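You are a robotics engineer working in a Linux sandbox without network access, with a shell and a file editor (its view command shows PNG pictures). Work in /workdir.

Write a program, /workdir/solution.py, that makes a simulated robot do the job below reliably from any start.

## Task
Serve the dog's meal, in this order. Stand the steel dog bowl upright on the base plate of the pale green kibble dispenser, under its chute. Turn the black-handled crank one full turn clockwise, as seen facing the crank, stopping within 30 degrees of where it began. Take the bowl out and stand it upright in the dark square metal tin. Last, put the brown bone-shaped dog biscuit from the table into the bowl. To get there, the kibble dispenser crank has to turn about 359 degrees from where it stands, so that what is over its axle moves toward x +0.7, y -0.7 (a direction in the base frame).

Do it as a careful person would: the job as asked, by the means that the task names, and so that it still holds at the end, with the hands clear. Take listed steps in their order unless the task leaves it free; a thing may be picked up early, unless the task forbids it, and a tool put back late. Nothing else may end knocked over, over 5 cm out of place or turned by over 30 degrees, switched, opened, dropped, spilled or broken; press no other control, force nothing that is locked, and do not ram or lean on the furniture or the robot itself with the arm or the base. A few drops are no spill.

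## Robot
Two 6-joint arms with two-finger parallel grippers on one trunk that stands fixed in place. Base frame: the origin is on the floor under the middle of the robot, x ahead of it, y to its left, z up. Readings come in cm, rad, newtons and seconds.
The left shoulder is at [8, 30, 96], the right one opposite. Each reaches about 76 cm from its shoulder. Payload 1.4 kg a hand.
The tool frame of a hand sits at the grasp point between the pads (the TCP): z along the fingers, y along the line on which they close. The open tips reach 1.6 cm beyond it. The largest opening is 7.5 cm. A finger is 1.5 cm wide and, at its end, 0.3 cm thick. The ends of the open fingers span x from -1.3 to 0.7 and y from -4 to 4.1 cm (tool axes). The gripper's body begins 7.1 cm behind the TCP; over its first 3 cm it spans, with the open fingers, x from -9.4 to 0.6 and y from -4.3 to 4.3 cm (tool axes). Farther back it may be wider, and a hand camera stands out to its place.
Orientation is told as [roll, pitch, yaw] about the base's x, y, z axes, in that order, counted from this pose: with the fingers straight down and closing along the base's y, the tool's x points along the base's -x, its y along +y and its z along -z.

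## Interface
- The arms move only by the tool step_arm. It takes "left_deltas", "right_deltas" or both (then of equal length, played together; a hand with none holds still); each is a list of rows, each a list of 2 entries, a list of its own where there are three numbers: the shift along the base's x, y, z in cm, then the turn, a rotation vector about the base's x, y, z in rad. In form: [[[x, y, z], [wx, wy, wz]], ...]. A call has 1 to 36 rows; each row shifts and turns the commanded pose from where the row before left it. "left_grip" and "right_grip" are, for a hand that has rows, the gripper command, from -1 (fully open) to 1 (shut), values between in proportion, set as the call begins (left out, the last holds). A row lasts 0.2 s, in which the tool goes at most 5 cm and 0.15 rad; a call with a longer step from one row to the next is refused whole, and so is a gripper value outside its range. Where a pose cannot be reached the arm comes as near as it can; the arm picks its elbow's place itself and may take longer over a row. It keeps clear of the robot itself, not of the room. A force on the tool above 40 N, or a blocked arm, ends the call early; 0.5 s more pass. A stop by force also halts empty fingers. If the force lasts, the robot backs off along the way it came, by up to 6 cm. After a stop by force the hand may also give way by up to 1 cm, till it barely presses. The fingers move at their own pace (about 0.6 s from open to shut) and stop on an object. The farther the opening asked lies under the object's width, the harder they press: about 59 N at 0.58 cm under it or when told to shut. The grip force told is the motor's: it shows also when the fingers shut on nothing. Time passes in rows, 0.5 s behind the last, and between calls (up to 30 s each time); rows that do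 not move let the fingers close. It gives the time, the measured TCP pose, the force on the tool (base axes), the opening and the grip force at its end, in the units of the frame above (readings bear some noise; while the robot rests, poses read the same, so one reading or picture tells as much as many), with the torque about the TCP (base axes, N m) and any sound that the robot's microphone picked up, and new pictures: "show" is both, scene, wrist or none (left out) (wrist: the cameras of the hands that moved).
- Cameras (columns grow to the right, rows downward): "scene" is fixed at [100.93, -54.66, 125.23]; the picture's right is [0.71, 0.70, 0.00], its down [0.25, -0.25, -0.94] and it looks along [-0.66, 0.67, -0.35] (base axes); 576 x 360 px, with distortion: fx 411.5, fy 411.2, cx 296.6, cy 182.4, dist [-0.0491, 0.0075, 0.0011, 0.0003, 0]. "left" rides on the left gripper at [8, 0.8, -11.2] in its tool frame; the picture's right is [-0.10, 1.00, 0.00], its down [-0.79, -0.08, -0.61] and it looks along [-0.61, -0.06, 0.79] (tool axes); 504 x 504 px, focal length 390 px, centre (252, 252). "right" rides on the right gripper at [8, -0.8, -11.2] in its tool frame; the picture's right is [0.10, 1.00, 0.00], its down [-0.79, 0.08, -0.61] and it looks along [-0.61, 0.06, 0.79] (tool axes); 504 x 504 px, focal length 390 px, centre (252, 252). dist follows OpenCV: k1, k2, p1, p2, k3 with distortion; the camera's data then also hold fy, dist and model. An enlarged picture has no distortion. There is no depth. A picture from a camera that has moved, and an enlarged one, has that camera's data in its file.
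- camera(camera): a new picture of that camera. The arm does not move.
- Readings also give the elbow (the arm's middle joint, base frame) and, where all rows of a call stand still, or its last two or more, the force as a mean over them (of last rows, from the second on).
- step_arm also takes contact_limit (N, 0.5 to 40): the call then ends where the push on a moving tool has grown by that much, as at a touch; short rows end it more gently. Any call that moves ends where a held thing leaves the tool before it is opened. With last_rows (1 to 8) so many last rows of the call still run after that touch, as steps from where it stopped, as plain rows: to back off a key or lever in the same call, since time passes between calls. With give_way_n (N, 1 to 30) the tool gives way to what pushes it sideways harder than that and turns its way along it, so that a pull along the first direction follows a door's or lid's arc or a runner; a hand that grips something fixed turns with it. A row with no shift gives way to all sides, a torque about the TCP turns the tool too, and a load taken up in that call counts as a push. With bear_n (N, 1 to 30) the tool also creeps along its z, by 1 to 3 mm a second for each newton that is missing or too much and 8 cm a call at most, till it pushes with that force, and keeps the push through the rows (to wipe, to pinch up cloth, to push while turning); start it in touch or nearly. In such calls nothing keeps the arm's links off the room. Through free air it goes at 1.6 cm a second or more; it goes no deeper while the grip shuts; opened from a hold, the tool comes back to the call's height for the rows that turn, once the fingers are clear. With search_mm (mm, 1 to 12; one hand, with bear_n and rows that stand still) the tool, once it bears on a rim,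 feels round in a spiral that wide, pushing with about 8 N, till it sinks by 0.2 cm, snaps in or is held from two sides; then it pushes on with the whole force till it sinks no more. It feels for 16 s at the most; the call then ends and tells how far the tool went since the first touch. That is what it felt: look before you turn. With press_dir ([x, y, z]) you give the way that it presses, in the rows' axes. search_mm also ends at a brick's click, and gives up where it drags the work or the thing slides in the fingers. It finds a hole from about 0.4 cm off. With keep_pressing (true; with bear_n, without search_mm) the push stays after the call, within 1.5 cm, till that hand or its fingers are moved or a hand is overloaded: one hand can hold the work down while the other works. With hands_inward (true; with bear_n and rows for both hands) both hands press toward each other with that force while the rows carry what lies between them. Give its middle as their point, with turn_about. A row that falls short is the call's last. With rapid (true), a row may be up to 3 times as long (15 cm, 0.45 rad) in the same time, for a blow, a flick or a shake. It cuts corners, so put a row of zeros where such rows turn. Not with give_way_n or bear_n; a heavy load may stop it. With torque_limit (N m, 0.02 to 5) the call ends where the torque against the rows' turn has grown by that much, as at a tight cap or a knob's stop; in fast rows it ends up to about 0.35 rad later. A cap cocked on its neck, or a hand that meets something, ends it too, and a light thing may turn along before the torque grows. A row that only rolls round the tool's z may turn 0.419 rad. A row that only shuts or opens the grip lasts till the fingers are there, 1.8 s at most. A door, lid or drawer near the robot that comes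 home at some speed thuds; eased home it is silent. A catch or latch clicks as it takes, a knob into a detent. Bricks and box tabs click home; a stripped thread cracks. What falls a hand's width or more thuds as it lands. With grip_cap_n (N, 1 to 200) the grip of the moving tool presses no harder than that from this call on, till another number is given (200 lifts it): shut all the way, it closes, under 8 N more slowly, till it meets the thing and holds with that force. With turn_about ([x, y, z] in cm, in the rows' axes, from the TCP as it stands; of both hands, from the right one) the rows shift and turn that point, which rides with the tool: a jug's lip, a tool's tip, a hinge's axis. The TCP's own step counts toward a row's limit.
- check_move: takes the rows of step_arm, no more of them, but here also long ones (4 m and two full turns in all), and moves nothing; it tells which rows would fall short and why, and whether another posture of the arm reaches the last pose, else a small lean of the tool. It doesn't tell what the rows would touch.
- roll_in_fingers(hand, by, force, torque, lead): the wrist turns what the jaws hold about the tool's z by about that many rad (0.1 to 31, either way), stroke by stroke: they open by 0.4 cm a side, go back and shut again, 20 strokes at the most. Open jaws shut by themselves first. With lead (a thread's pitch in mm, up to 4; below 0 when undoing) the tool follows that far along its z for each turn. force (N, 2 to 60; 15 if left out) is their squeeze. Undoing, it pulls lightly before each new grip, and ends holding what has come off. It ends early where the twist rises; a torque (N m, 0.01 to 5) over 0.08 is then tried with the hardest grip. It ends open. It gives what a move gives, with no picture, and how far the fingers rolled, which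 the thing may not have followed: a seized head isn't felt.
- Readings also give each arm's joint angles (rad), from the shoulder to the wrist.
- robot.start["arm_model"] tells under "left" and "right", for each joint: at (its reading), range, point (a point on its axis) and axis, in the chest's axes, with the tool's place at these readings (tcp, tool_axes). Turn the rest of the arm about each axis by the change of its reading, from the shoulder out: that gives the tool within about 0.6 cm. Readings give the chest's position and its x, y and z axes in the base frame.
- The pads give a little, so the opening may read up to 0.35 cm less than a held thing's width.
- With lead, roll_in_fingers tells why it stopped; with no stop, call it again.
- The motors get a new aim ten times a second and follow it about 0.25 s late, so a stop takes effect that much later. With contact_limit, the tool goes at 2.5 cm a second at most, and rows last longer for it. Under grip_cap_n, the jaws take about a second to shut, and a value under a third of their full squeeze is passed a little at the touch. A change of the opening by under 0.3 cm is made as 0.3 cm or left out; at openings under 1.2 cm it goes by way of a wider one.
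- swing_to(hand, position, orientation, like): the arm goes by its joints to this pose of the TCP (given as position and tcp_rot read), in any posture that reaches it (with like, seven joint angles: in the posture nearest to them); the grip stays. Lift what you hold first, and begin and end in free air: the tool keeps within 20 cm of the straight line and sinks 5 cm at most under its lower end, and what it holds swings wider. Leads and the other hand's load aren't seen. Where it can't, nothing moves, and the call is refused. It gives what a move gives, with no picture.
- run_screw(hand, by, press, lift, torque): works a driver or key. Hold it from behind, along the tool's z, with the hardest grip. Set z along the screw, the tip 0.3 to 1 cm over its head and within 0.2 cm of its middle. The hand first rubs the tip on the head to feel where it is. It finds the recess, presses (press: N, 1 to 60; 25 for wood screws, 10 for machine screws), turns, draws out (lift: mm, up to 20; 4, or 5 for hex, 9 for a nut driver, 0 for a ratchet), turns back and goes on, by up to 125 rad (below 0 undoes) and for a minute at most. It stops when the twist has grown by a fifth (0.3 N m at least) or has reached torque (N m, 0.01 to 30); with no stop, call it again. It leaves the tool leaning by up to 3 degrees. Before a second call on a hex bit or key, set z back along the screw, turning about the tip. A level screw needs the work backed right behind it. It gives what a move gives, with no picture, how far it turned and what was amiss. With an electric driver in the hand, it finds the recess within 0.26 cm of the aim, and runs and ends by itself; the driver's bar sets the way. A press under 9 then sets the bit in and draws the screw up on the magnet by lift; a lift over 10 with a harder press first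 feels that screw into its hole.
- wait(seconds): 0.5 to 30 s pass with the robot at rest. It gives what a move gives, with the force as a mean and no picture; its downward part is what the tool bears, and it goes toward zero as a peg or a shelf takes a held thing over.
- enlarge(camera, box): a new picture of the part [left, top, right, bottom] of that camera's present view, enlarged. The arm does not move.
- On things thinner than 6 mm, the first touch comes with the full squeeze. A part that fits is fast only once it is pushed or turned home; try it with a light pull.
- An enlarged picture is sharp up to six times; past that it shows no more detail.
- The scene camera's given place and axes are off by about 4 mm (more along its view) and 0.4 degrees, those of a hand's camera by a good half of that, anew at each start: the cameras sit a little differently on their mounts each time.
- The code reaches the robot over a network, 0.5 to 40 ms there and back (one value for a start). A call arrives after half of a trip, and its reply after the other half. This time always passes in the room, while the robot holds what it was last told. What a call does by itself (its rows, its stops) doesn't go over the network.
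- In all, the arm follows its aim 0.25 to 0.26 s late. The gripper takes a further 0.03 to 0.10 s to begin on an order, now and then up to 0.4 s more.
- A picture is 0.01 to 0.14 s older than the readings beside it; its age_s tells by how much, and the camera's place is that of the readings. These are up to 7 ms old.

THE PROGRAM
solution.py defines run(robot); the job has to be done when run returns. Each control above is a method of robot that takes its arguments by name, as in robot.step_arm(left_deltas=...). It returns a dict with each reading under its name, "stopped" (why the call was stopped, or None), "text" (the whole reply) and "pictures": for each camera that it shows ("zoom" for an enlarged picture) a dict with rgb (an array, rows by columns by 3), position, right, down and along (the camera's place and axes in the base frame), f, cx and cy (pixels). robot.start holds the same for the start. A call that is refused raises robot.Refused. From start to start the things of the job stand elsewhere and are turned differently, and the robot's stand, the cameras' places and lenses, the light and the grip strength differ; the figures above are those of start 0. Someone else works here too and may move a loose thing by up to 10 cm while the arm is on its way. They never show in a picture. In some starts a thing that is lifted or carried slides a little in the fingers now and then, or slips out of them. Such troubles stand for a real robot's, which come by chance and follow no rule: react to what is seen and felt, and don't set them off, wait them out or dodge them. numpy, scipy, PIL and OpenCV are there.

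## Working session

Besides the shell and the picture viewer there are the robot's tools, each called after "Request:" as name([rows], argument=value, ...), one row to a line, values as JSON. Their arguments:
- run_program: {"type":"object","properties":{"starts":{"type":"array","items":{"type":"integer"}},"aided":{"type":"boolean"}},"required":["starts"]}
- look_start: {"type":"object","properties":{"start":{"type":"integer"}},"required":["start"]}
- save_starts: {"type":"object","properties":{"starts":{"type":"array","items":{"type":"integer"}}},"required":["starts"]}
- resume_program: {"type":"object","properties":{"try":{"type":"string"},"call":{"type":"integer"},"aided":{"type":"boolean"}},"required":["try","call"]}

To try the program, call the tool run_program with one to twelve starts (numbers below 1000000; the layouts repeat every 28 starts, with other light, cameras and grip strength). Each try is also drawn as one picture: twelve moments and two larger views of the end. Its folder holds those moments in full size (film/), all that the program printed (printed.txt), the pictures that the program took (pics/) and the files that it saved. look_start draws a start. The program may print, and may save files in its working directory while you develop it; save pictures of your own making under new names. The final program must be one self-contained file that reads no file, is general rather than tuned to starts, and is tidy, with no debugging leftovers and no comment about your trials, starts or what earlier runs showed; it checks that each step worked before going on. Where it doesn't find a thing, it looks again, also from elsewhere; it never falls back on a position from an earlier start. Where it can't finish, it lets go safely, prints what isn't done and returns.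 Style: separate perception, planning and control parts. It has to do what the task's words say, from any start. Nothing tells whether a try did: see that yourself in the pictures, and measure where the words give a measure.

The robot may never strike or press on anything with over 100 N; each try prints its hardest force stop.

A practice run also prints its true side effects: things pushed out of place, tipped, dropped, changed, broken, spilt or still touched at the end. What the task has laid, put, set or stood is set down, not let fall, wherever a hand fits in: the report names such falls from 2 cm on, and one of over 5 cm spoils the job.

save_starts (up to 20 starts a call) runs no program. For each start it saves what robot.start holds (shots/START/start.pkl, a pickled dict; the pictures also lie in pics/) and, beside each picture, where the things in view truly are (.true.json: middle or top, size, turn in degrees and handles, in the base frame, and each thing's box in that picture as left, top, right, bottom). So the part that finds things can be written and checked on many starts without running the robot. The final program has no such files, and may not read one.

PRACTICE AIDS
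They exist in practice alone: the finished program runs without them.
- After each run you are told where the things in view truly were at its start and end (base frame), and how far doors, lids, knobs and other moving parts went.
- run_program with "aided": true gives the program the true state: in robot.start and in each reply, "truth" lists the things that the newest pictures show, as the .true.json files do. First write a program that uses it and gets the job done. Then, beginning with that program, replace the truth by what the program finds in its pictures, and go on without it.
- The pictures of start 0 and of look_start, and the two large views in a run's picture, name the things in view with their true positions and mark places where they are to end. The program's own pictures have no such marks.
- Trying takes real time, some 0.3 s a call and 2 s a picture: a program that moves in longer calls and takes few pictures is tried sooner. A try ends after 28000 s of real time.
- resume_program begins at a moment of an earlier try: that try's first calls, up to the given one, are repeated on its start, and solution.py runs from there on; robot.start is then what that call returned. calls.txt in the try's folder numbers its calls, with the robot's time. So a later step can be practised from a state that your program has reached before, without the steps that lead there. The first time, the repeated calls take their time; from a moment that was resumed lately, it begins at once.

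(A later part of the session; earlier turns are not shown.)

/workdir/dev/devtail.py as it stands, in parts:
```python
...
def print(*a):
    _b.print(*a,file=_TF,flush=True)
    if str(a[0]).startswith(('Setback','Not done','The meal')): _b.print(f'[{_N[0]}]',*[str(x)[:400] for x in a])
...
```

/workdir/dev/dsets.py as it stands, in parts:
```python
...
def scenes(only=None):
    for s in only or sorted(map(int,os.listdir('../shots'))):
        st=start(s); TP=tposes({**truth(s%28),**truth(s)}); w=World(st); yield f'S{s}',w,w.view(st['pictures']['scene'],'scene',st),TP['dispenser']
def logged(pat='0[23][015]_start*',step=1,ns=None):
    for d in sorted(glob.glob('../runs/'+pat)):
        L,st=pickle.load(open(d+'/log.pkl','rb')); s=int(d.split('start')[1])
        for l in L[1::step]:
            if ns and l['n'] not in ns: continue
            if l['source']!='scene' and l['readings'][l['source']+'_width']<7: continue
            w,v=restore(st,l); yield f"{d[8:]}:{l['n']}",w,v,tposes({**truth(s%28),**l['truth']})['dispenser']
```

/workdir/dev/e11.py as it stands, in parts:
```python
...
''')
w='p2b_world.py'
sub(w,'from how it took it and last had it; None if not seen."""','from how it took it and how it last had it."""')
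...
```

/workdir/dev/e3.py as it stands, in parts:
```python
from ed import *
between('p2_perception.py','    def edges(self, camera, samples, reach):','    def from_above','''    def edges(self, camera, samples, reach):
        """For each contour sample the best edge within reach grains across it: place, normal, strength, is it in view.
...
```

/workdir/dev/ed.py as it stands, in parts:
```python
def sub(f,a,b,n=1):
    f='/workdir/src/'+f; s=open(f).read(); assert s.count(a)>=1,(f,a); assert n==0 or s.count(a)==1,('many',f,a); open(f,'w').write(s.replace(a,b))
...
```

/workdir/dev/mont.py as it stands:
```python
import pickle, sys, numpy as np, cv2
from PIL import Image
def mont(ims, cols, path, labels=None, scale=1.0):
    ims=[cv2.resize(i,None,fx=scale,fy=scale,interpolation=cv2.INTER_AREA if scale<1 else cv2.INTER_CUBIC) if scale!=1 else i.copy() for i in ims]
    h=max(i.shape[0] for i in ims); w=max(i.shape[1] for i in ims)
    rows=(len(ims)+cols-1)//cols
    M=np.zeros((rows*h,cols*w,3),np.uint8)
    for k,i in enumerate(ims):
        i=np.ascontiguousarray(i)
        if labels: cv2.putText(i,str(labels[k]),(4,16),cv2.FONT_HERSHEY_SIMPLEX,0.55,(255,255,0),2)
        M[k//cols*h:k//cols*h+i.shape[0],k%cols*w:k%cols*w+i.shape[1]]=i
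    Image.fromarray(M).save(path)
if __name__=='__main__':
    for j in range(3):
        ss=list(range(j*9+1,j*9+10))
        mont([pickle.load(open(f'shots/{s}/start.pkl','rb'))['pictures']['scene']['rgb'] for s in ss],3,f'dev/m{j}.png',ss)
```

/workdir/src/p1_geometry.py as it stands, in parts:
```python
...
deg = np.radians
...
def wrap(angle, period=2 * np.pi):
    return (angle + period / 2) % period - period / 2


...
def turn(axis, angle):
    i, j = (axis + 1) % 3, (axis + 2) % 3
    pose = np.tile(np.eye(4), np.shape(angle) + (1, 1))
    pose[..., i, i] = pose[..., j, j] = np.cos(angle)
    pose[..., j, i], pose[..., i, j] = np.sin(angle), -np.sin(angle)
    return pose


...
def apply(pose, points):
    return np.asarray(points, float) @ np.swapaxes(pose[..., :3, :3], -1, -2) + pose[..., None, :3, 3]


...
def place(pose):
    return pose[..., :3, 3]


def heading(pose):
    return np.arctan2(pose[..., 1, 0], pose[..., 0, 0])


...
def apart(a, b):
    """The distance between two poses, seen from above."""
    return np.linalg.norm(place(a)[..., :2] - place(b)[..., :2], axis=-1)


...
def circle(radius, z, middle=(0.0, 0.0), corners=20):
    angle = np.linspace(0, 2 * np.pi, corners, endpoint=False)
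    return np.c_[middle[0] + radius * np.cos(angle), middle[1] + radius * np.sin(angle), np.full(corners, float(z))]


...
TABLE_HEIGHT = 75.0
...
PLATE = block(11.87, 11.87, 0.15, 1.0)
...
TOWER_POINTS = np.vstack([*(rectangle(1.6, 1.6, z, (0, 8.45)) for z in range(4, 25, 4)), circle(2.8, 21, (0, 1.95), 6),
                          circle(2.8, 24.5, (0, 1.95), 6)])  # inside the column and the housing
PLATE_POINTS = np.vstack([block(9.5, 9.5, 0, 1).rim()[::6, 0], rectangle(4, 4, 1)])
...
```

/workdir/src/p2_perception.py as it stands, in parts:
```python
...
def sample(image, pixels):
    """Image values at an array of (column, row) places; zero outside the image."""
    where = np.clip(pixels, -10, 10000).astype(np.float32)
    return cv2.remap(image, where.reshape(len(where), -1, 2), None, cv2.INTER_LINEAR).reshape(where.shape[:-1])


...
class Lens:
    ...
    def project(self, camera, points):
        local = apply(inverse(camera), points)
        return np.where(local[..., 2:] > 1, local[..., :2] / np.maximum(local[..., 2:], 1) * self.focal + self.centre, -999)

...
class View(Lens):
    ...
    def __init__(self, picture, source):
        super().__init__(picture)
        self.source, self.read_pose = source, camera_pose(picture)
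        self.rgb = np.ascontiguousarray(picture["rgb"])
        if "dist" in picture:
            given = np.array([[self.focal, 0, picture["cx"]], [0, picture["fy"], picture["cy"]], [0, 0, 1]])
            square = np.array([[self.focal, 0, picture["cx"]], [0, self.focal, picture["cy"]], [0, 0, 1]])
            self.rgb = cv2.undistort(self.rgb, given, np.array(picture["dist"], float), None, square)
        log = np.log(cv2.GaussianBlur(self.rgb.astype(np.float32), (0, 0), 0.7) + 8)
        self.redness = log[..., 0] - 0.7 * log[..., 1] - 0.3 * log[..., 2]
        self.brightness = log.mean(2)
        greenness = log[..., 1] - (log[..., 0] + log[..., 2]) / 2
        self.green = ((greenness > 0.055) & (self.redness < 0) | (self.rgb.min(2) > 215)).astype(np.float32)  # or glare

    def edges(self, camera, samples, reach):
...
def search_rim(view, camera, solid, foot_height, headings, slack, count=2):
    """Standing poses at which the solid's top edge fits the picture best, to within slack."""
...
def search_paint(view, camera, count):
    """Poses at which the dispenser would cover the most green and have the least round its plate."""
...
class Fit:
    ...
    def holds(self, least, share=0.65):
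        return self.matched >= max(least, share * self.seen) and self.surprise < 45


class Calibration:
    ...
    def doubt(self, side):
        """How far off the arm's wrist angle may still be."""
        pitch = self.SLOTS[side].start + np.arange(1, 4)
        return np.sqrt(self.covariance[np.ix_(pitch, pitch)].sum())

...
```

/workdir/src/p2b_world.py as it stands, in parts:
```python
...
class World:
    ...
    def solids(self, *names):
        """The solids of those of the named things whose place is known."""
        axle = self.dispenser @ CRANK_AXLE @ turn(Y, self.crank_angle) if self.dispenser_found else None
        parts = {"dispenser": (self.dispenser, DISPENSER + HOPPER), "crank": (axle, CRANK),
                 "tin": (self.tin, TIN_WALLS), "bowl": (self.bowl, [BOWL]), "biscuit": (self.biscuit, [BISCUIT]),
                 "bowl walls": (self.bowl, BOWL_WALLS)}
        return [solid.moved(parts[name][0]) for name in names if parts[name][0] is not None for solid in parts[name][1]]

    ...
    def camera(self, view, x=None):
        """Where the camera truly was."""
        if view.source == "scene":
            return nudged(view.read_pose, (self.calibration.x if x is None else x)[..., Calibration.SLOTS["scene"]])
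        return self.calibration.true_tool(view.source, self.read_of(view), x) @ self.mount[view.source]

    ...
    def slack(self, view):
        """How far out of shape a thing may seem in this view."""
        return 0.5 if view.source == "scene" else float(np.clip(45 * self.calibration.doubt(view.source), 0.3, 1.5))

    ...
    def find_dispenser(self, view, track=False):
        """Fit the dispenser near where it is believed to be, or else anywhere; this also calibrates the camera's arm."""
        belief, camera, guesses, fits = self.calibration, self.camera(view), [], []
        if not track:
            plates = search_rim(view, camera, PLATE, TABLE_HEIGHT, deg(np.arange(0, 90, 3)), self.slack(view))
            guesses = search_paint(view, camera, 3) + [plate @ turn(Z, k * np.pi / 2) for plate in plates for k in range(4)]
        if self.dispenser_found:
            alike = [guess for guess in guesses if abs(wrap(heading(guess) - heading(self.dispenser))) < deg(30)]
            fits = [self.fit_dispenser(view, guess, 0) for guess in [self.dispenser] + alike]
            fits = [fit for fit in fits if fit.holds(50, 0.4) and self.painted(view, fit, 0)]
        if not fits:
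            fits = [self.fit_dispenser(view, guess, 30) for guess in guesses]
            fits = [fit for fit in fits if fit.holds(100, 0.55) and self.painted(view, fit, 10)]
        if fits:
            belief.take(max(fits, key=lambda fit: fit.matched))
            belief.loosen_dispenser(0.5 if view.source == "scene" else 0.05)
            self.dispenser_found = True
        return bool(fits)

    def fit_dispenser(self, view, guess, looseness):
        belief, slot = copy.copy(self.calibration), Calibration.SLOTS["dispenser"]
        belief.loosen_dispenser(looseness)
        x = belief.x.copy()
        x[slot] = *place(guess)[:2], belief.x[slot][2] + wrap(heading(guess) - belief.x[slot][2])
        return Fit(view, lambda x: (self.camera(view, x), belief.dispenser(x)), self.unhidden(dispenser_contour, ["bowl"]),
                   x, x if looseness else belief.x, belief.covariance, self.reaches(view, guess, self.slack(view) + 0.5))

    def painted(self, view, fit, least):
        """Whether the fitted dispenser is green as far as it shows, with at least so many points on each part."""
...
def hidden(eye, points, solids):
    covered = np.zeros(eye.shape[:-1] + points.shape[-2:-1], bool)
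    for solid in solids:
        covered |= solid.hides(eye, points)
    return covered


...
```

```bash
cd /workdir; cat src/p5_job.py
```

```text
# ======================================================================================================================
# The job
# ======================================================================================================================


class Scout:
    """Moves the hands' cameras about to find the things and to calibrate the arms."""
    # For each thing: what may hide it, and the distances and angles off the vertical from which to look at it.
    VIEWS = {"dispenser": (["dispenser"], [30, 38, 46], [40, 55, 70]),
             "crank": (["dispenser"], [26, 32], [70, 80, 90]),
             "tin": (["dispenser", "bowl"], [30, 36, 44], [15, 30, 45, 55]),
             "bowl": (["dispenser", "crank"], [22, 28, 36], [15, 30, 45, 60]),
             "biscuit": (["dispenser", "bowl", "tin"], [22, 28, 34], [5, 20, 35, 50])}

    def __init__(self, link, world):
        self.link, self.world = link, world
        self.arms = {side: Arm(link, world, side) for side in SIDES}
        self.calibrated, self.in_use = set(), "left"
        self.fruitless = defaultdict(list)  # for each thing, the tool poses from which it was not seen

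    def park(self, side):
        arm = self.arms[side]
        rest = arm.planner().rest_pose()
        if np.linalg.norm(difference(arm.tool, rest)[:3]) > 3 and not arm.travel(rest):
            raise Setback(f"the {side} arm has no free way to its resting place")

    def use(self, side):
        """That arm, calibrated on the dispenser, with the other arm out of its way."""
        self.park(other_side(side))
        arm, self.in_use = self.arms[side], side
        if side not in self.calibrated:
            self.locate(arm, "dispenser")
            self.locate(arm, "dispenser", avoid=[arm.tool])
            self.calibrated.add(side)
        return arm

    def know(self, *names):
        """Find those of the things whose place is not known."""
        for name in names:
            if getattr(self.world, name) is None:
                arm = self.use(self.in_use)
                if getattr(self.world, name) is None:
                    self.search(arm, name)

    def read(self, view, name=None):
        """Whether the picture shows the named thing. Things that are still missing are looked for as well."""
        world = self.world
        settled = world.dispenser is not None and name not in ("dispenser", "crank") and view.source in self.calibrated
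        found = {"dispenser": world.find_dispenser(view, track=settled)}
        found["crank"] = name == "crank" and found["dispenser"] and world.find_crank(view)
        for thing, find in (("bowl", world.find_bowl), ("tin", world.find_tin), ("biscuit", world.find_biscuit)):
            if thing == name or getattr(world, thing) is None:
                found[thing] = find(view)
        return found.get(name, False)

    def glance(self, name=None):
        picture = self.link.call("camera", camera="scene")["pictures"]["scene"]
        return self.read(self.world.view(picture, "scene", self.link.readings), name)

    def look_for(self, arm, name):
        """A picture from where the hand is if it shows the thing, else None."""
        arm.set_fingers(FULL_OPENING)
        view = arm.look()
        if self.read(view, name):
            return view
        self.fruitless[name].append(arm.tool)
        return None

    def locate(self, arm, name, avoid=()):
        """Bring a thing's pose up to date from a picture aimed at it, and return that picture."""
        misses = 0
        for _ in range(7):
            if getattr(self.world, name) is None:
                self.search(arm, "dispenser" if name == "crank" else name)
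            expected = getattr(self.world, name)
            lookouts = arm.planner().lookouts(self.world.marks(name), *self.VIEWS[name], [*avoid, *self.fruitless[name]])
            if not any(arm.travel(tool) for tool, _ in lookouts):
                self.world.forget(name)
                raise Setback(f"the {arm.side} hand cannot get a view of the {name}")
            view = self.look_for(arm, name)
            if view is None:
                misses += 1
                if misses % 2 == 0:
                    self.world.forget(name)
            elif apart(getattr(self.world, name), expected) < 5:
                self.fruitless[name].clear()
                return view
        raise Setback(f"the {name} could not be made out")

    def search(self, first_arm, name):
        """Look over the table, each picture showing the most of what has not been seen, until the thing turns up."""
        if self.glance(name):
            return
        x, y = combinations(np.arange(20, 85, 6.0), np.arange(-38, 47, 6.0))
        spots = np.c_[x, y, np.full(len(x), TABLE_HEIGHT + 2)]
        aims = np.c_[(*combinations([28.0, 45, 62], [-22.0, -2, 15, 32]), np.full(12, TABLE_HEIGHT))]
        for side in sorted(SIDES, key=lambda side: side != first_arm.side):
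            arm, unseen = self.arms[side], np.ones(len(spots), bool)
            self.park(other_side(side))
            for _ in range(6):
                lookouts = arm.planner().lookouts(spots[unseen], self.VIEWS[name][0], [36, 46], [15, 35, 55],
                                                  self.fruitless[name], aims)
                seen = next((seen for tool, seen in lookouts if arm.travel(tool)), None)
                if seen is None:
                    break
                if self.look_for(arm, name):
                    self.park(other_side(first_arm.side))
                    return
                unseen[np.flatnonzero(unseen)[seen]] = False
                unseen |= unseen.sum() < 15
        self.world.sought_in_vain[name].clear()
        raise Setback(f"the {name} is nowhere to be seen")


class Job:
    """The four steps. Each looks, returns True if it sees its work done, and else does one piece of that work."""
    ROUNDS, SETBACKS = 12, 5  # the most of each that a step may take
    CRANK_TOLERANCE = deg(15)
    BISCUIT_GRIP = 5.0  # newtons
    HOLDS = {"bowl": (0.15, 1.5), "biscuit": (0.6, 6.2)}  # openings at which the fingers have hold of it

    def __init__(self, robot):
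        self.link, self.world = Link(robot), World(robot.start)
        self.scout = Scout(self.link, self.world)
        self.crank_goal = self.spare_place = None
        self.biscuit_taken = self.biscuit_seen_in_bowl = False
        self.tried_pinches = []

    def run(self):
        steps = [("stand the bowl under the chute", lambda: self.bring_bowl(UNDER_CHUTE)),
                 ("turn the crank one full turn", self.turn_crank),
                 ("stand the bowl in the tin", lambda: self.bring_bowl(IN_TIN)),
                 ("put the biscuit into the bowl", self.bring_biscuit)]
        self.attempt(self.scout.glance)
        while steps and self.finish(steps[0][1]):
            steps.pop(0)
        for side in SIDES:
            self.attempt(self.scout.park, side)
        print("Not done: " + "; ".join(text for text, _ in steps) + "." if steps else "The meal is served.")

    @staticmethod
    def attempt(action, *arguments):
        """What the action returns, or None after a setback."""
        try:
            return action(*arguments)
        except (Setback, ArithmeticError, LookupError, TypeError, ValueError, cv2.error) as setback:
            print(f"Setback: {setback}.")
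            return None

    def finish(self, step):
        outcomes = []
        while not any(outcomes) and len(outcomes) < self.ROUNDS and outcomes.count(None) < self.SETBACKS:
            outcomes.append(self.attempt(step))
        return any(outcomes)

    def holds(self, arm, name):
        return self.HOLDS[name][0] < arm.opening < self.HOLDS[name][1]

    def check_hold(self, arm, name):
        if not self.holds(arm, name):
            raise Setback(f"the {name} is not in the fingers")

    def let_go(self, arm, name, height, opening):
        """Open the fingers; if they still hold the thing well above that height of the tool, bring it down first."""
        if self.holds(arm, name) and place(arm.tool)[Z] > height + 2.5:
            self.attempt(arm.reach, raised(arm.tool, height - place(arm.tool)[Z]), 4.0)
        arm.set_fingers(opening)

    # ---- the bowl

    def bring_bowl(self, seat):
        world, scout = self.world, self.scout
        scout.know("dispenser", "bowl", "tin")
        if world.bowl_stands_on(seat):
            arm = scout.use(scout.in_use)
            if not world.find_bowl(scout.locate(arm, seat.thing)):
                scout.locate(arm, "bowl")
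            return world.bowl_stands_on(seat)
        transfers, direct = self.plan_bowl(seat)
        arm = scout.use(transfers[0].side)
        if direct:
            scout.locate(arm, seat.thing)
        scout.locate(arm, "bowl")
        if not world.bowl_stands_on(seat):
            transfers, still_direct = self.plan_bowl(seat)
            if transfers[0].side == arm.side and (direct or not still_direct):
                self.move_bowl(arm, transfers)
        return False

    def plan_bowl(self, seat):
        world = self.world
        if self.spare_place is None or world.support_height(place(world.bowl)) == TABLE_HEIGHT:
            self.spare_place = world.bowl
        planners = [arm.planner() for arm in self.scout.arms.values()]
        transfers, direct = plan_bowl_move(world, planners, seat, self.spare_place, self.scout.in_use)
        if not transfers:
            for name in ("bowl", seat.thing):
                self.scout.locate(self.scout.use(nearer_side(getattr(world, name))), name)
            raise Setback(f"neither arm can take the bowl to the {seat.thing}")
        return transfers, direct

    def move_bowl(self, arm, transfers):
        world = self.world
        arm.set_fingers(RIM_OPENING)
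        for transfer in transfers[:8]:
            stations = arm.planner().carry_way(world.bowl, transfer.goal, transfer.grip)
            if stations is not None and arm.travel(world.bowl @ transfer.approach):
                break
        else:
            raise Setback("there is no free way for the bowl")
        arm.settle(world.bowl @ transfer.approach, 0.4)
        if not world.confirm_bowl(arm.look()):
            raise Setback("the bowl is no longer where it was")
        try:
            arm.settle(world.bowl @ transfer.approach, 0.4)
            if arm.lower(world.bowl @ transfer.grip, world.bowl @ transfer.approach) > 1.2:
                raise Setback("the fingers came down on something")
            arm.settle(world.bowl @ transfer.grip)
            arm.set_fingers(0)
            self.check_hold(arm, "bowl")
            self.carry_bowl(arm, stations, transfer)
        finally:
            self.let_go(arm, "bowl", place(transfer.grip)[Z] + TABLE_HEIGHT + PLATE_HEIGHT + 2, RIM_RELEASE)
            arm.reach(arm.tool @ inverse(transfer.grip) @ transfer.approach, 6.0)

    def carry_bowl(self, arm, stations, transfer):
        """Carry the held bowl along the stations and stand it down; after a setback, take it back the way it came."""
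        world, start, seen, passed = self.world, self.world.bowl, transfer.grip, []

        def carry_through(stations, end):
            nonlocal seen
            for i, station in enumerate(stations):
                ahead, world.bowl = np.array([*stations[i:], end]), shift(*place(station)[:2], TABLE_HEIGHT)
                arm.move(station @ arm.planner().levelling_grip(seen, transfer.grip, ahead), 6.0)
                passed.append(station)
                self.check_hold(arm, "bowl")
                seen = world.find_held_bowl(arm.look(), transfer.grip, seen)
                grip = arm.planner().levelling_grip(seen, transfer.grip, ahead)
                arm.settle(station @ grip, 0.3 if i == len(stations) - 1 else 0.7)
                if np.linalg.norm(difference(station @ grip, arm.tool)[:3]) > 2.5:
                    raise Setback("the bowl has met something on its way")
            if arm.lower(end @ grip, stations[-1] @ grip, 0.7, 3.0) > 1.8:
                raise Setback("the bowl came down on something")
            world.bowl = shift(*place(end))

        try:
            carry_through(stations, transfer.goal)
        except Setback:
            if self.holds(arm, "bowl") and passed:
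                carry_through(passed[::-1], start)
            raise

    # ---- the crank

    def turn_crank(self):
        world, scout = self.world, self.scout
        arm = scout.use("right")
        view = scout.locate(arm, "crank")
        if self.crank_goal is None:
            self.crank_goal = world.crank_angle + 2 * np.pi
        remaining = self.crank_goal - world.crank_angle
        if remaining < self.CRANK_TOLERANCE:
            return True
        if not world.find_bowl(view):
            scout.locate(arm, "bowl")
        if apart(world.bowl, world.seat(UNDER_CHUTE)) > 2 * UNDER_CHUTE.tolerance:
            self.bring_bowl(UNDER_CHUTE)
            return False
        stroke = arm.planner().crank_stroke(remaining)
        if stroke is None:
            raise Setback("the crank is out of reach")
        self.crank_stroke(arm, *stroke)
        return False

    def crank_stroke(self, arm, length, flip, lean):
        world = self.world
        dispenser, end = world.dispenser, world.crank_angle + length

        def forks(angle, back=0.0):
            return dispenser @ shift(y=-back) @ fork(angle, flip, lean)

        if not arm.travel(forks(world.crank_angle, FORK_APPROACH)):
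            raise Setback("there is no free way to the crank")
        arm.settle(forks(world.crank_angle, FORK_APPROACH), 0.4)
        expected = world.crank_angle
        if not world.find_crank(arm.look()) or abs(world.crank_angle - expected) > deg(20):
            raise Setback("the crank's handle is not where it was")
        try:
            arm.reach(forks(world.crank_angle), 6.0, 0.2)
            arm.set_fingers(FORK_OPENING)
            world.expect_crank(arm.push_round(dispenser @ CRANK_AXLE, forks, world.crank_angle, end))
        finally:
            arm.set_fingers(FULL_OPENING)
            arm.reach(shift(*-FORK_APPROACH * dispenser[:3, Y]) @ arm.tool, 8.0)
            world.calibration.loosen_dispenser(0.3)

    # ---- the biscuit

    def bring_biscuit(self):
        world, scout = self.world, self.scout
        if self.biscuit_taken:
            if self.biscuit_seen_in_bowl or world.shows_biscuit_in_bowl(scout.locate(scout.use(scout.in_use), "bowl")):
                return self.bring_bowl(IN_TIN)
        scout.know("biscuit")
        delivery = self.plan_biscuit()
        arm = scout.use(delivery.side if delivery else nearer_side(world.biscuit))
        scout.locate(arm, "biscuit")
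        delivery = self.plan_biscuit()
        if delivery is None:
            world.forget("biscuit")
            raise Setback("the biscuit is out of reach")
        if delivery.side == arm.side:
            self.tried_pinches.append((delivery.side, delivery.pinch))
            self.move_biscuit(arm, delivery)
            self.biscuit_seen_in_bowl = world.shows_biscuit_in_bowl(arm.look())
        return False

    def plan_biscuit(self):
        return plan_delivery([arm.planner() for arm in self.scout.arms.values()], self.scout.in_use, self.tried_pinches)

    def move_biscuit(self, arm, delivery):
        pick = self.aim_at_biscuit(arm, delivery.pick)
        arm.set_fingers(delivery.pinch.opening)
        try:
            if arm.lower(pick, raised(pick, PINCH_APPROACH), 0.2, 3.0) > 1.5:
                raise Setback("the fingers do not get down to the biscuit")
            arm.set_fingers(0, self.BISCUIT_GRIP)
            self.check_hold(arm, "biscuit")
            self.biscuit_taken, self.world.biscuit = True, None
            self.carry_biscuit(arm, pick, delivery.drop)
        finally:
            self.let_go(arm, "biscuit", max(place(pick)[Z], place(delivery.drop)[Z]), delivery.pinch.release)
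            arm.reach(raised(arm.tool, PINCH_APPROACH), 6.0)

    def carry_biscuit(self, arm, pick, drop):
        """Lay the held biscuit into the bowl; after a setback, lay it back where it was."""
        try:
            arm.move(raised(pick, PINCH_APPROACH), 6.0)
            self.lay_biscuit(arm, self.aim_at_bowl(arm, drop))
        except Setback:
            if self.holds(arm, "biscuit") and arm.travel(raised(pick, PINCH_APPROACH), 12.0):
                self.lay_biscuit(arm, pick)
            raise

    def aim_at_biscuit(self, arm, pick):
        """Bring the hand over the biscuit, and return the pick as a last look from there corrects it."""
        world, expected = self.world, self.world.biscuit
        if not arm.travel(raised(pick, PINCH_APPROACH)):
            raise Setback("there is no free way to the biscuit")
        arm.settle(raised(pick, PINCH_APPROACH), 0.4)
        if not world.find_biscuit(arm.look(), least=0.68) or apart(world.biscuit, expected) > 2:
            raise Setback("the biscuit is no longer where it was")
        turned = wrap(heading(world.biscuit) - heading(expected), np.pi)
        return shift(*place(world.biscuit)) @ turn(Z, turned) @ shift(*-place(expected)) @ pick

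    def aim_at_bowl(self, arm, drop):
        """Bring the held biscuit over the bowl, and return the drop as a last look from there corrects it."""
        world = self.world
        for _ in range(3):
            self.check_hold(arm, "biscuit")
            if not arm.travel(raised(drop, PINCH_APPROACH), 12.0):
                break
            expected, view = world.bowl, arm.look()
            if not (world.confirm_bowl(view) or world.find_bowl(view)):
                break
            drop = shift(*place(world.bowl) - place(expected)) @ drop
            if apart(world.bowl, expected) < 1.5:
                return drop
        raise Setback("the biscuit cannot be brought over the bowl")

    def lay_biscuit(self, arm, tool):
        self.check_hold(arm, "biscuit")
        if arm.lower(tool, raised(tool, PINCH_APPROACH), 0.2, 3.0) > 2.5:
            arm.move(raised(tool, PINCH_APPROACH), 6.0)
            raise Setback("the hand came down on something")


def run(robot):
    Job(robot).run()
```

```bash
cd /workdir/dev; cat mk.sh summ.sh ed.py; cat devtail.py; cat t30.py; cat dsets.py; ls
```

```text
#!/bin/bash
cd /workdir; if [ -n "$1" ]; then cat src/p*.py dev/devtail.py dev/$1 > solution.py; else cat src/p*.py > solution.py; fi; python3 -m py_compile solution.py
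#!/bin/bash
cd /workdir; for d in runs/$1_start*; do echo "== $d"; grep -E "push_round|lower|shut|Setback|STOP|cpu|sound|hear|SPOT|shows" $d/trace.txt | sed -E 's/ off \[[^]]*\]//; s/ F \[.*, (.*)\]/ F\1/; s/push_round/P/; s/lower (.)[a-z]* short/L\1/; s/^ *\[[0-9]+\] (L|P|shut|shows)/\1/; s/shows_biscuit_in_bowl/in/' | cut -c1-110| tr '\n' ';' | sed 's/  */ /g'; echo; grep held $d/trace.txt | awk '{for(i=1;i<=NF;i++){if($i=="slide")s=$(i+1); if($i=="true")t=$(i+1)}; if($3=="NOT"||s>0.5||s<-0.5||t>6) printf "%s%s%s/%s ", $1,($3=="NOT"?"N":""), s, t}'; echo; done
def sub(f,a,b,n=1):
    f='/workdir/src/'+f; s=open(f).read(); assert s.count(a)>=1,(f,a); assert n==0 or s.count(a)==1,('many',f,a); open(f,'w').write(s.replace(a,b))
def between(f,a,b,new):
    f='/workdir/src/'+f; s=open(f).read(); i=s.index(a); j=s.index(b,i) if b else len(s); open(f,'w').write(s[:i]+new+s[j:])


import pickle as _pk, time as _time
np.set_printoptions(precision=2,suppress=True,linewidth=200)
def tdict(l): return {t['name']+('_top' if 'top' in t else ''):t for t in l}
import builtins as _b
_TF=open('trace.txt','w')
def print(*a):
    _b.print(*a,file=_TF,flush=True)
    if str(a[0]).startswith(('Setback','Not done','The meal')): _b.print(f'[{_N[0]}]',*[str(x)[:400] for x in a])
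_T={}; _N=[0]; _LOG=[]; _CUR={}
_call=Link.call
def _c(self,name,**k):
    if not _T and self.robot.start.get('truth'): _T.update(tdict(self.robot.start['truth']))
    r=_call(self,name,**k); _N[0]+=1; _CUR['link']=self
    _T.update(tdict(r.get('truth') or []))
    if r.get('stopped'): print(f'  [{_N[0]}] STOP',r['stopped'])
    for l in r['text'].split('\n'):
        if 'sound' in l or 'hear' in l: print(f'  [{_N[0]}]',l[:150])
    return r
Link.call=_c
def _tp(k):
    if k=='dispenser':
        if 'kibble dispenser crank' not in _T or 'kibble dispenser stand_top' not in _T: return None
        a=np.array(_T['kibble dispenser crank']['axis'],float); a/=np.linalg.norm(a); o=np.array(_T['kibble dispenser stand_top']['top'])+3*a
        return shift(o[0],o[1],75)@turn(Z,np.arctan2(a[1],a[0])-np.pi/2)
    t=_T.get({'bowl':'dog food bowl','tin':'brownie tray','biscuit':'dog biscuit'}[k])
    return t and shift(*t['centre'][:2],t['foot_top_z'][0])@turn(Z,deg(t['yaw']))
def _desc(w,k):
    if k=='crank': return f"{np.degrees(w.crank_angle):.0f} true {_T.get('kibble dispenser crank',{}).get('now')}"
    p=getattr(w,k); t=_tp(k); s=f'{place(p).round(1)} {np.degrees(heading(p)):.0f}'
    if t is not None:
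        per={'dispenser':2*np.pi,'tin':np.pi/2,'biscuit':np.pi,'bowl':1e-6}[k]
        s+=f' err {(place(p)-place(t)).round(1)} {np.degrees(wrap(heading(p)-heading(t),per)):.0f}'
    return s
_view=World.view
def _v(self,picture,source,readings):
    _LOG.append(dict(n=_N[0],source=source,picture=picture,readings={k:v for k,v in readings.items() if k not in('pictures','text')},truth=dict(_T),
        state=_pk.dumps({k:v for k,v in self.__dict__.items() if k not in('lens','kinematics','calibration','_best')}),cal=(self.calibration.x.copy(),self.calibration.covariance.copy(),dict(self.calibration.last_seen_from))))
    return _view(self,picture,source,readings)
World.view=_v
def _wrapf(n):
    f=getattr(World,n)
    def g(self,view,*a,**k):
        r=f(self,view,*a,**k); t=n.split('_')[-1]
        if n=='find_held_bowl':
            b=_T.get('dog food bowl',{}); tool=self.calibration.true_tool(view.source,self.read_of(view)); p=tool@inverse(r)
            print(f'  [{_N[0]}] held','NOT SEEN' if r is a[1] else '',f'w {_CUR["link"].readings[view.source+"_width"]} slide {r[2,3]-a[0][2,3]:.1f} rot {np.degrees(difference(a[0],r)[3:]).round()} tilt {np.degrees(tilt(p)):.0f} true',b.get('tilt'),b.get('centre'),'err',(apply(p,[(0,0,2.8)])[0]-b['centre']).round(1) if b else ''); return r
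        if r is False and t!=_CUR.get('name') and n.startswith('find') and t!='crank': return r
        if not(n=='find_dispenser' and k.get('track')): print(f'  [{_N[0]}] {view.source} {n}',_desc(self,t) if r is True or r is np.True_ else r if r is not False else '-')
        return r
    setattr(World,n,g)
for _n in [n for n in dir(World) if n.startswith(('find_','confirm_'))]: _wrapf(_n)
def _trace(cls,n,fmt=None):
    f=getattr(cls,n)
    def g(self,*a,**k):
        r=f(self,*a,**k)
        print(f'[{_N[0]}] {n}',fmt(self,r,*a) if fmt else r); return r
    setattr(cls,n,g)
_trace(Arm,'lower',lambda s,r,t,*a:f'{s.side} short {r:.2f} off {difference(t,s.tool)[:3]} F {s.link.readings[s.side+"_force"]}')
_sf=Arm.set_fingers
def _s(self,o,*a):
    _sf(self,o,*a)
    if o==0: print(f'[{_N[0]}] shut -> {self.opening}')
Arm.set_fingers=_s
_trace(Arm,'push_round',lambda s,r,*a:f'{np.degrees(a[2]):.0f} -> {np.degrees(a[3]):.0f}: {np.degrees(r):.0f}')
def _d(t): return f"{t.side} risk {t.risk:.1f} lean {np.degrees(np.arccos(-t.grip[2,2])):.0f} brg {np.degrees(np.arctan2(t.grip[1,3],t.grip[0,3]))%360:.0f} sw {np.degrees(heading(t.goal)):.0f}"
_trace(Job,'plan_bowl',lambda s,r,*a:_d(r[0][0])+('' if r[1] else ' SPOT'))
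_trace(Planner,'crank_stroke',lambda s,r,*a:r and f'{np.degrees(r[0]):.0f} flip {r[1]} lean {np.degrees(r[2]):.0f}')
_trace(Job,'plan_biscuit',lambda s,r,*a:r and f'{r.side} turn {r.pinch.turn:.1f} risk {r.risk:.1f} leans {np.degrees(np.arccos(-r.pick[2,2])):.0f} {np.degrees(np.arccos(-r.drop[2,2])):.0f}')
_trace(World,'shows_biscuit_in_bowl')
_att=Job.attempt
def _a(action,*a):
    def g(*a):
        try: return action(*a)
        except Setback: raise
        except Exception:
            import traceback; print('Setback EXC',traceback.format_exc()[-900:]); raise
    return _att(g,*a)
Job.attempt=staticmethod(_a)
_move=Arm.move
def _m(self,tool,*a,**k):
    _move(self,tool,*a,**k); d=difference(tool,self.tool)[:3]
    if np.linalg.norm(d)>2.3: print(f'     [{_N[0]}] lag {d} w {self.opening}')
Arm.move=_m
_read=Scout.read
def _r(self,view,name=None):
    _CUR['name']=name; return _read(self,view,name)
Scout.read=_r
_run=run
def run(robot):
    t=_time.process_time()
    try: _run(robot)
    finally:
        _pk.dump((_LOG,{k:v for k,v in robot.start.items()}),open('log.pkl','wb')); print('cpu',round(_time.process_time()-t))
from dsets import *
import itertools,time,sys
def vis(w,v,T):
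    c=w.camera(v); out=[]
    for pts in (TOWER_POINTS,PLATE.rim()[::3,0]):
        p=apply(T,pts); out.append(((sample(v.free,v.project(c,p))>.99)&~hidden(place(c),p,w.solids('bowl'))).mean())
    return out
def good(p,T,d=5,a=10): return apart(p,T)<d and abs(wrap(heading(p)-heading(T)))<deg(a)
n=np.zeros((2,3),int); t0=time.time()
src={'s':lambda:scenes(),'a':lambda:logged('030_start[46][94]',1),'b':lambda:logged('030_start[13457]*',3),'c':lambda:logged('02[01]_start*',4)}
for name,w,v,T in itertools.chain(*(src[k]() for k in sys.argv[1])):
    if v.source=='scene': w.calibration.x[36:42]=0
    a,b=vis(w,v,T); seen=a>=0.5 and b>=0.4
    w.dispenser_found=False; r=w.find_dispenser(v); k=0 if not r else 1 if good(w.dispenser,T) else 2
    n[int(seen),k]+=1
    if k==2 or seen and k==0: print(name,v.source,f'{a:.1f} {b:.1f}','miss' if k==0 else f'WRONG {apart(w.dispenser,T):.1f} {np.degrees(wrap(heading(w.dispenser)-heading(T))):.0f}',flush=True)
print('rows hidden/visible; cols miss/good/wrong',n.tolist(),time.time()-t0)
# (name, world, view, true dispenser pose) for scene starts and logged views
from sol import *; from lib import start,truth; import os,glob,pickle,sys
from lg import load,restore
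def scenes(only=None):
    for s in only or sorted(map(int,os.listdir('../shots'))):
        st=start(s); TP=tposes({**truth(s%28),**truth(s)}); w=World(st); yield f'S{s}',w,w.view(st['pictures']['scene'],'scene',st),TP['dispenser']
def logged(pat='0[23][015]_start*',step=1,ns=None):
    for d in sorted(glob.glob('../runs/'+pat)):
        L,st=pickle.load(open(d+'/log.pkl','rb')); s=int(d.split('start')[1])
        for l in L[1::step]:
            if ns and l['n'] not in ns: continue
            if l['source']!='scene' and l['readings'][l['source']+'_width']<7: continue
            w,v=restore(st,l); yield f"{d[8:]}:{l['n']}",w,v,tposes({**truth(s%28),**l['truth']})['dispenser']
R0.pkl
R21.pkl
a.png
all.py
b.png
bc_l.pkl
bc_s.pkl
cal.pkl
cal1.py
cal2.py
cal3.py
devtail.py
dsets.py
e1.py
e10.py
e11.py
e2.py
e3.py
e4.py
e5.py
e6.py
e7.py
e8.py
e9.py
ed.py
ex1.py
ex2.py
ex3.py
ex4.py
ex5.py
ex6.py
ex_head.py
g1.py
g2.py
g3.py
g4.py
hv.py
kin.py
last.py
lg.py
lib.py
m0.png
m1.png
m2.png
mk.sh
mont.py
none.py
o1.txt
o2.txt
pics.py
pm.py
poses.pkl
probe.py
reach.py
sol.py
src_ctx2
src_ctx3
src_ctx4
src_ctx5a
summ.py
summ.sh
t1.py
t10.py
t11.py
t12.py
t13.py
t14.py
t15.py
t16.py
t17.py
t18.py
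t19.py
t2.py
t20.py
t21.py
t22.py
t23.py
t23l.out
t24.py
t25.py
t25a.out
t26.py
t26a.out
t26b.out
t27.py
t28.py
t29.py
t3.py
t30.py
t30a.out
t5.py
t6.py
t7.py
t8.py
t9.py
tc.py
tc2.py
tc3.py
tc4.py
tc5.py
tc6.py
vis.py
```

```bash
cd /workdir/dev; cat sol.py lg.py lib.py | head -120; cat t30a.out | tail -30; nproc
```

```text
import glob
exec(compile(''.join(open(f).read() for f in sorted(glob.glob('/workdir/src/p*.py'))),'/workdir/dev/all.py','exec'))
open('/workdir/dev/all.py','w').write(''.join(open(f).read() for f in sorted(glob.glob('/workdir/src/p*.py'))))
np.set_printoptions(precision=2,suppress=True,linewidth=200)
def tposes(T):
    a=np.array(T['kibble dispenser crank']['axis'],float); a/=np.linalg.norm(a); o=np.array(T['kibble dispenser stand_top']['top'])+3*a
    out={'dispenser':shift(o[0],o[1],75)@turn(Z,np.arctan2(a[1],a[0])-np.pi/2)}
    for k,n in(('bowl','dog food bowl'),('tin','brownie tray'),('biscuit','dog biscuit')):
        if n in T: out[k]=shift(*T[n]['centre'][:2],T[n]['foot_top_z'][0])@turn(Z,deg(T[n]['yaw']))
    return out
def perr(w,TP,k):
    p=getattr(w,k)
    if p is None: return f'{k[:3]} --'
    per={'dispenser':2*np.pi,'tin':np.pi/2,'biscuit':np.pi,'bowl':1e-6}[k]; d=place(p)-place(TP[k]); e=np.hypot(*d[:2])
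    return f"{k[:3]} {e:.1f}"+('' if k=='bowl' else f"/{np.degrees(wrap(heading(p)-heading(TP[k]),per)):.0f}")+('!!' if e>2.5 else '')
# usage: lg.py RUN n1,n2.. [scale cols] : logged views with the believed models drawn in
import sys,pickle,cv2; from sol import *; from mont import mont
def load(run):
    import glob; d=sorted(glob.glob(f'/workdir/runs/{run}*'))[0]; return pickle.load(open(d+'/log.pkl','rb'))
def restore(st,l):
    w=World(st); w.__dict__.update(pickle.loads(l['state'])); w.calibration.x,w.calibration.covariance,w.calibration.last_seen_from=l['cal'][0].copy(),l['cal'][1].copy(),dict(l['cal'][2])
    return w,w.view(l['picture'],l['source'],l['readings'])
def draw(w,v,extra=()):
    im=v.rgb.copy(); c=w.camera(v)
    for s in w.solids('dispenser','tin','bowl','biscuit')+list(extra):
        for p in v.project(c,s.rim()[:,0]): cv2.circle(im,(int(p[0]),int(p[1])),1,(255,0,0),-1)
    return im
if __name__=='__main__':
    L,st=load(sys.argv[1])
    if len(sys.argv)==2: print([(l['n'],l['source'][0]) for l in L]); sys.exit()
    sel=[int(x) for x in sys.argv[2].split(',')]; ims=[];names=[]
    for l in L:
        if l['n'] in sel:
            w,v=restore(st,l); ims.append(draw(w,v)[:400,:576 if l['source']=='scene' else 504]); names.append(f"{l['n']} {l['source']}")
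    mont(ims,int(sys.argv[4]) if len(sys.argv)>4 else 3,'/workdir/dev/a.png',names,float(sys.argv[3]) if len(sys.argv)>3 else 0.8)
import pickle, json, numpy as np, cv2, sys
from PIL import Image
from mont import mont
def start(s): return pickle.load(open(f'/workdir/shots/{s}/start.pkl','rb'))
def tdict(l): return {t['name']+('_top' if 'top' in t else ''):t for t in l}
def truth(s):
    T={}
    for c in ['left','right','scene']:
        T.update(tdict(json.load(open(f'/workdir/shots/{s}/pics/000_{c}.true.json'))['things']))
    return T
def proj(c,P):
    d=np.asarray(P,float)-c['position']; z=d@c['along']
    x,y=(d@c['right'])/z,(d@c['down'])/z
    if 'dist' in c:
        k1,k2,p1,p2,k3=c['dist']; r=x*x+y*y; k=1+r*(k1+r*(k2+r*k3))
        x,y=x*k+2*p1*x*y+p2*(r+2*x*x),y*k+p1*(r+2*y*y)+2*p2*x*y
    return np.stack([c['cx']+c['f']*x,c['cy']+c.get('fy',c['f'])*y],-1)
def ray(c,u,v):
    d=c['along']+c['right']*(u-c['cx'])/c['f']+c['down']*(v-c['cy'])/c['f']; return d/np.linalg.norm(d)
def dframe(T):
    a=np.array(T['kibble dispenser crank']['axis'],float); a/=np.linalg.norm(a)
    s=np.array([a[1],-a[0],0]); o=np.array(T['kibble dispenser stand_top']['top'])+3*a; o[2]=75
    return o,np.stack([s,a,[0,0,1]],1)
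030_start49:80 left 0.9 0.7 miss
030_start64:106 left 1.0 0.7 miss
030_start64:110 left 1.0 0.7 miss
030_start64:118 left 1.0 0.7 miss
030_start64:122 left 1.0 0.7 miss
030_start64:126 left 1.0 0.7 miss
030_start100:129 right 0.9 0.4 miss
030_start11:9 left 0.6 0.7 miss
030_start11:66 right 0.9 0.5 miss
030_start45:143 left 0.7 0.4 miss
030_start48:131 right 0.9 0.4 miss
030_start72:127 right 0.9 0.4 miss
rows hidden/visible; cols miss/good/wrong [[90, 6, 0], [12, 61, 0]] 349.3124625682831
2
```

```bash
cd /workdir/dev; cat > t31.py <<'E'
from dsets import *
cases=[('030_start49',[80]),('030_start64',[106,110,118]),('030_start100',[129]),('030_start11',[9,66]),('030_start45',[143]),('030_start72',[127]),('021_start34',[4])]
def it():
    for p,ns in cases: yield from logged(p,1,ns)
    yield from scenes([60,66])
for name,w,v,T in it():
    if v.source=='scene': w.calibration.x[36:42]=0
    w.dispenser_found=False
    cam=w.camera(v)
    plates = search_rim(v, cam, PLATE, TABLE_HEIGHT, deg(np.arange(0, 90, 3)), w.slack(v))
    guesses = search_paint(v, cam, 3) + [plate @ turn(Z, k * np.pi / 2) for plate in plates for k in range(4)]+[T]
    print(name,v.source,'bowl',w.bowl is not None and place(w.bowl).round(), 'doubt',v.source!='scene' and np.degrees(w.calibration.doubt(v.source)).round(1))
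    for i,g in enumerate(guesses):
        f=w.fit_dispenser(v,g,30)
        good=apart(f.pose,T)<5 and abs(wrap(heading(f.pose)-heading(T)))<deg(10)
        if good or i==0: print('   ',i,'good' if good else 'bad',f'{apart(g,T):.1f} -> {apart(f.pose,T):.1f}',f.matched,f.seen,round(f.surprise),w.painted(v,f,10),w.painted(v,f,0))
E
python3 t31.py
```

```text
030_start49:80 left bowl [73.  2. 76.] doubt 0.5
    0 good 0.4 -> 0.6 88 151 0 True True
    6 good 0.8 -> 0.5 86 152 0 True True
    11 good 0.0 -> 0.6 87 151 0 True True
030_start64:106 left bowl [69.  2. 76.] doubt 0.3
    0 good 2.0 -> 1.1 125 233 1 True True
    10 good 1.2 -> 1.1 123 231 1 True True
    11 good 0.0 -> 1.1 125 232 1 True True
030_start64:110 left bowl [70.  1. 76.] doubt 0.3
    0 good 2.1 -> 1.3 129 243 2 True True
    6 good 1.2 -> 1.3 131 241 2 True True
    11 good 0.0 -> 1.2 125 243 2 True True
030_start64:118 left bowl [70.  1. 76.] doubt 0.3
    0 good 1.5 -> 1.3 125 239 1 True True
    6 good 1.2 -> 1.3 130 239 1 True True
    11 good 0.0 -> 1.3 130 239 1 True True
030_start100:129 right bowl [ 50. -27.  76.] doubt 0.4
    0 bad 30.2 -> 27.3 79 283 1 True True
    6 good 0.0 -> 0.2 94 177 1 True True
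    11 good 0.0 -> 0.2 94 177 1 True True
030_start11:9 left bowl False doubt 0.5
    0 bad 17.1 -> 18.7 22 228 0 True True
    10 good 1.0 -> 0.3 134 205 0 False True
    11 good 0.0 -> 0.3 136 205 0 False True
030_start11:66 right bowl [68. -4. 76.] doubt 0.5
    0 good 1.0 -> 0.5 88 151 1 False True
    6 good 0.3 -> 0.6 84 151 0 False True
    11 good 0.0 -> 0.5 91 151 1 False True
030_start45:143 left bowl [72. -0. 76.] doubt 0.6
    0 bad 49.3 -> 50.6 34 303 0 True True
    6 good 0.4 -> 0.4 68 139 1 True True
    10 good 6.4 -> 3.0 26 163 0 True True
    11 good 0.0 -> 0.4 68 139 1 True True
030_start72:127 right bowl [ 50. -27.  76.] doubt 0.5
    0 bad 27.9 -> 21.6 71 241 2 False True
    11 good 0.0 -> 0.2 85 147 1 False True
021_start34:4 left bowl [43. 12. 75.] doubt 3.3
    0 bad 2.6 -> 1.5 26 225 1 True True
    6 good 3.1 -> 0.6 173 231 2 False False
    11 good 0.0 -> 0.6 178 231 2 False False
S60 scene bowl False doubt False
    0 good 2.2 -> 0.9 156 239 0 False True
    6 good 0.7 -> 0.9 156 239 0 False True
    11 good 0.0 -> 0.9 157 239 0 False True
S66 scene bowl False doubt False
    0 bad 3.1 -> 2.1 58 278 0 True True
    1 good 2.3 -> 0.4 191 274 1 False False
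    6 good 1.9 -> 0.4 188 274 1 False False
    11 good 0.0 -> 0.4 192 274 1 False False
```

```bash
cd /workdir/dev; cat > t32.py <<'E'
from dsets import *
from mont import mont
cases=[('030_start11',[9,66]),('030_start72',[127]),('021_start34',[4])]
def it():
    for p,ns in cases: yield from logged(p,1,ns)
    yield from scenes([60,66])
ims=[];names=[]
for name,w,v,T in it():
    if v.source=='scene': w.calibration.x[36:42]=0
    f=w.fit_dispenser(v,T,30); im=v.rgb.copy(); out=[]
    log=np.log(cv2.GaussianBlur(v.rgb.astype(np.float32),(0,0),0.7)+8); g=log[...,1]-(log[...,0]+log[...,2])/2
    for pts in (TOWER_POINTS,PLATE_POINTS):
        p=apply(f.pose,pts); px=v.project(f.camera,p); shown=(sample(v.free,px)>.99)&~hidden(place(f.camera),p,w.solids('bowl')); gr=sample(v.green,px)
        out.append((int(shown.sum()),round(float((gr*shown).sum()),1),np.percentile(sample(g,px)[shown],[25,50,75]).round(3).tolist(),np.percentile(sample(v.redness,px)[shown],[25,50,75]).round(3).tolist()))
        for q,s,k in zip(px,shown,gr):
            if s: cv2.circle(im,(int(q[0]),int(q[1])),2,(0,0,255) if k>.5 else (255,0,0),-1)
    print(name,out); ims.append(im[:400]); names.append(name)
mont(ims,3,'a.png',names,0.9)
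E
python3 t32.py
```

```text
030_start11:9 [(21, 21.0, [0.126, 0.134, 0.143], [-0.164, -0.158, -0.14]), (21, 6.5, [0.045, 0.049, 0.06], [-0.117, -0.107, -0.104])]
030_start11:66 [(34, 33.9, [0.11, 0.12, 0.123], [-0.113, -0.105, -0.088]), (8, 8.0, [0.108, 0.113, 0.119], [-0.112, -0.105, -0.102])]
030_start72:127 [(34, 34.0, [0.098, 0.108, 0.117], [-0.174, -0.166, -0.144]), (8, 8.0, [0.099, 0.1, 0.108], [-0.179, -0.172, -0.163])]
021_start34:4 [(34, 17.0, [0.134, 0.14, 0.145], [-0.024, 0.001, 0.015]), (25, 15.2, [0.086, 0.112, 0.133], [-0.028, -0.014, 0.01])]
S60 [(24, 24.0, [0.117, 0.119, 0.122], [-0.083, -0.062, -0.05]), (22, 7.3, [0.041, 0.053, 0.074], [-0.075, -0.062, -0.051])]
S66 [(34, 21.8, [0.099, 0.102, 0.106], [-0.02, -0.005, 0.009]), (26, 18.9, [0.094, 0.101, 0.107], [-0.04, -0.032, 0.01])]
```

View /workdir/dev/a.png

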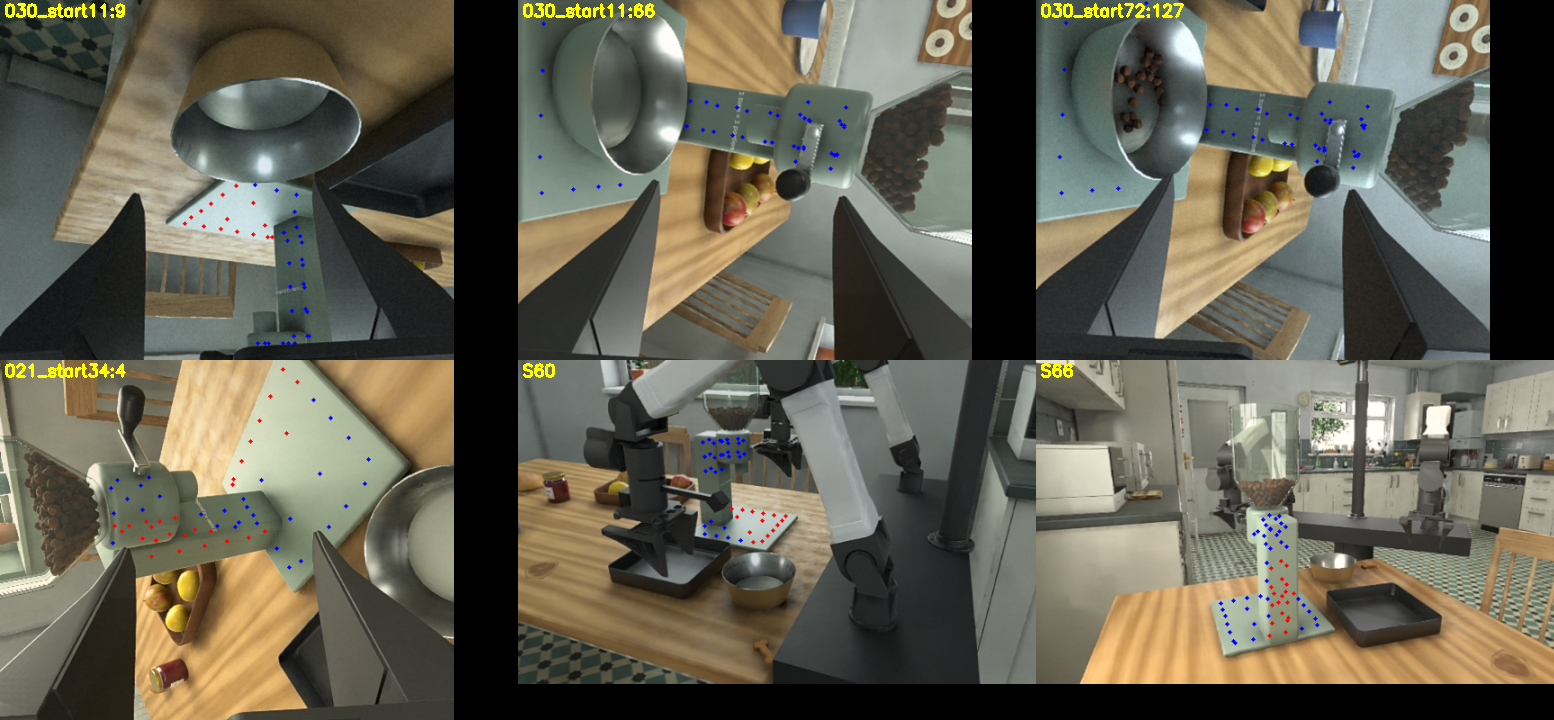

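```bash
cd /workdir/dev; cat > e12.py <<'E'
from ed import *
sub('p2_perception.py','''        self.green = ((greenness > 0.055) & (self.redness < 0) | (self.rgb.min(2) > 215)).astype(np.float32)  # or glare
''','''        least = np.interp(self.brightness, [4.7, 5.2], [0.055, 0.03])  # gloss washes the paint out
        self.green = ((greenness > least) & (self.redness < 0.06) | (self.rgb.min(2) > 215)).astype(np.float32)
''')
sub('p2b_world.py','fit.holds(100, 0.55) and self.painted(view, fit, 10)','fit.holds(80, 0.5) and self.painted(view, fit, 7)')
E
python3 e12.py; (python3 t30.py sa > t30a.out 2>&1 &) ; timeout 570 python3 t30.py bc > t30b.out 2>&1; cat t30a.out t30b.out
```

```text
S70 scene 0.9 0.5 WRONG 5.2 -4
030_start64:100 left 0.0 0.3 WRONG 51.9 -12
030_start64:104 left 0.2 0.7 WRONG 0.7 91
rows hidden/visible; cols miss/good/wrong [[41, 10, 2], [0, 113, 1]] 275.8483350276947
030_start45:143 left 0.7 0.4 miss
020_start20:21 right 0.0 0.0 WRONG 64.3 176
020_start3:20 right 0.2 0.6 WRONG 0.7 90
021_start37:142 left 0.7 0.4 miss
021_start52:55 right 0.9 0.9 miss
021_start52:191 left 0.2 0.9 WRONG 0.4 90
rows hidden/visible; cols miss/good/wrong [[110, 14, 3], [3, 89, 0]] 398.6386752128601
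```

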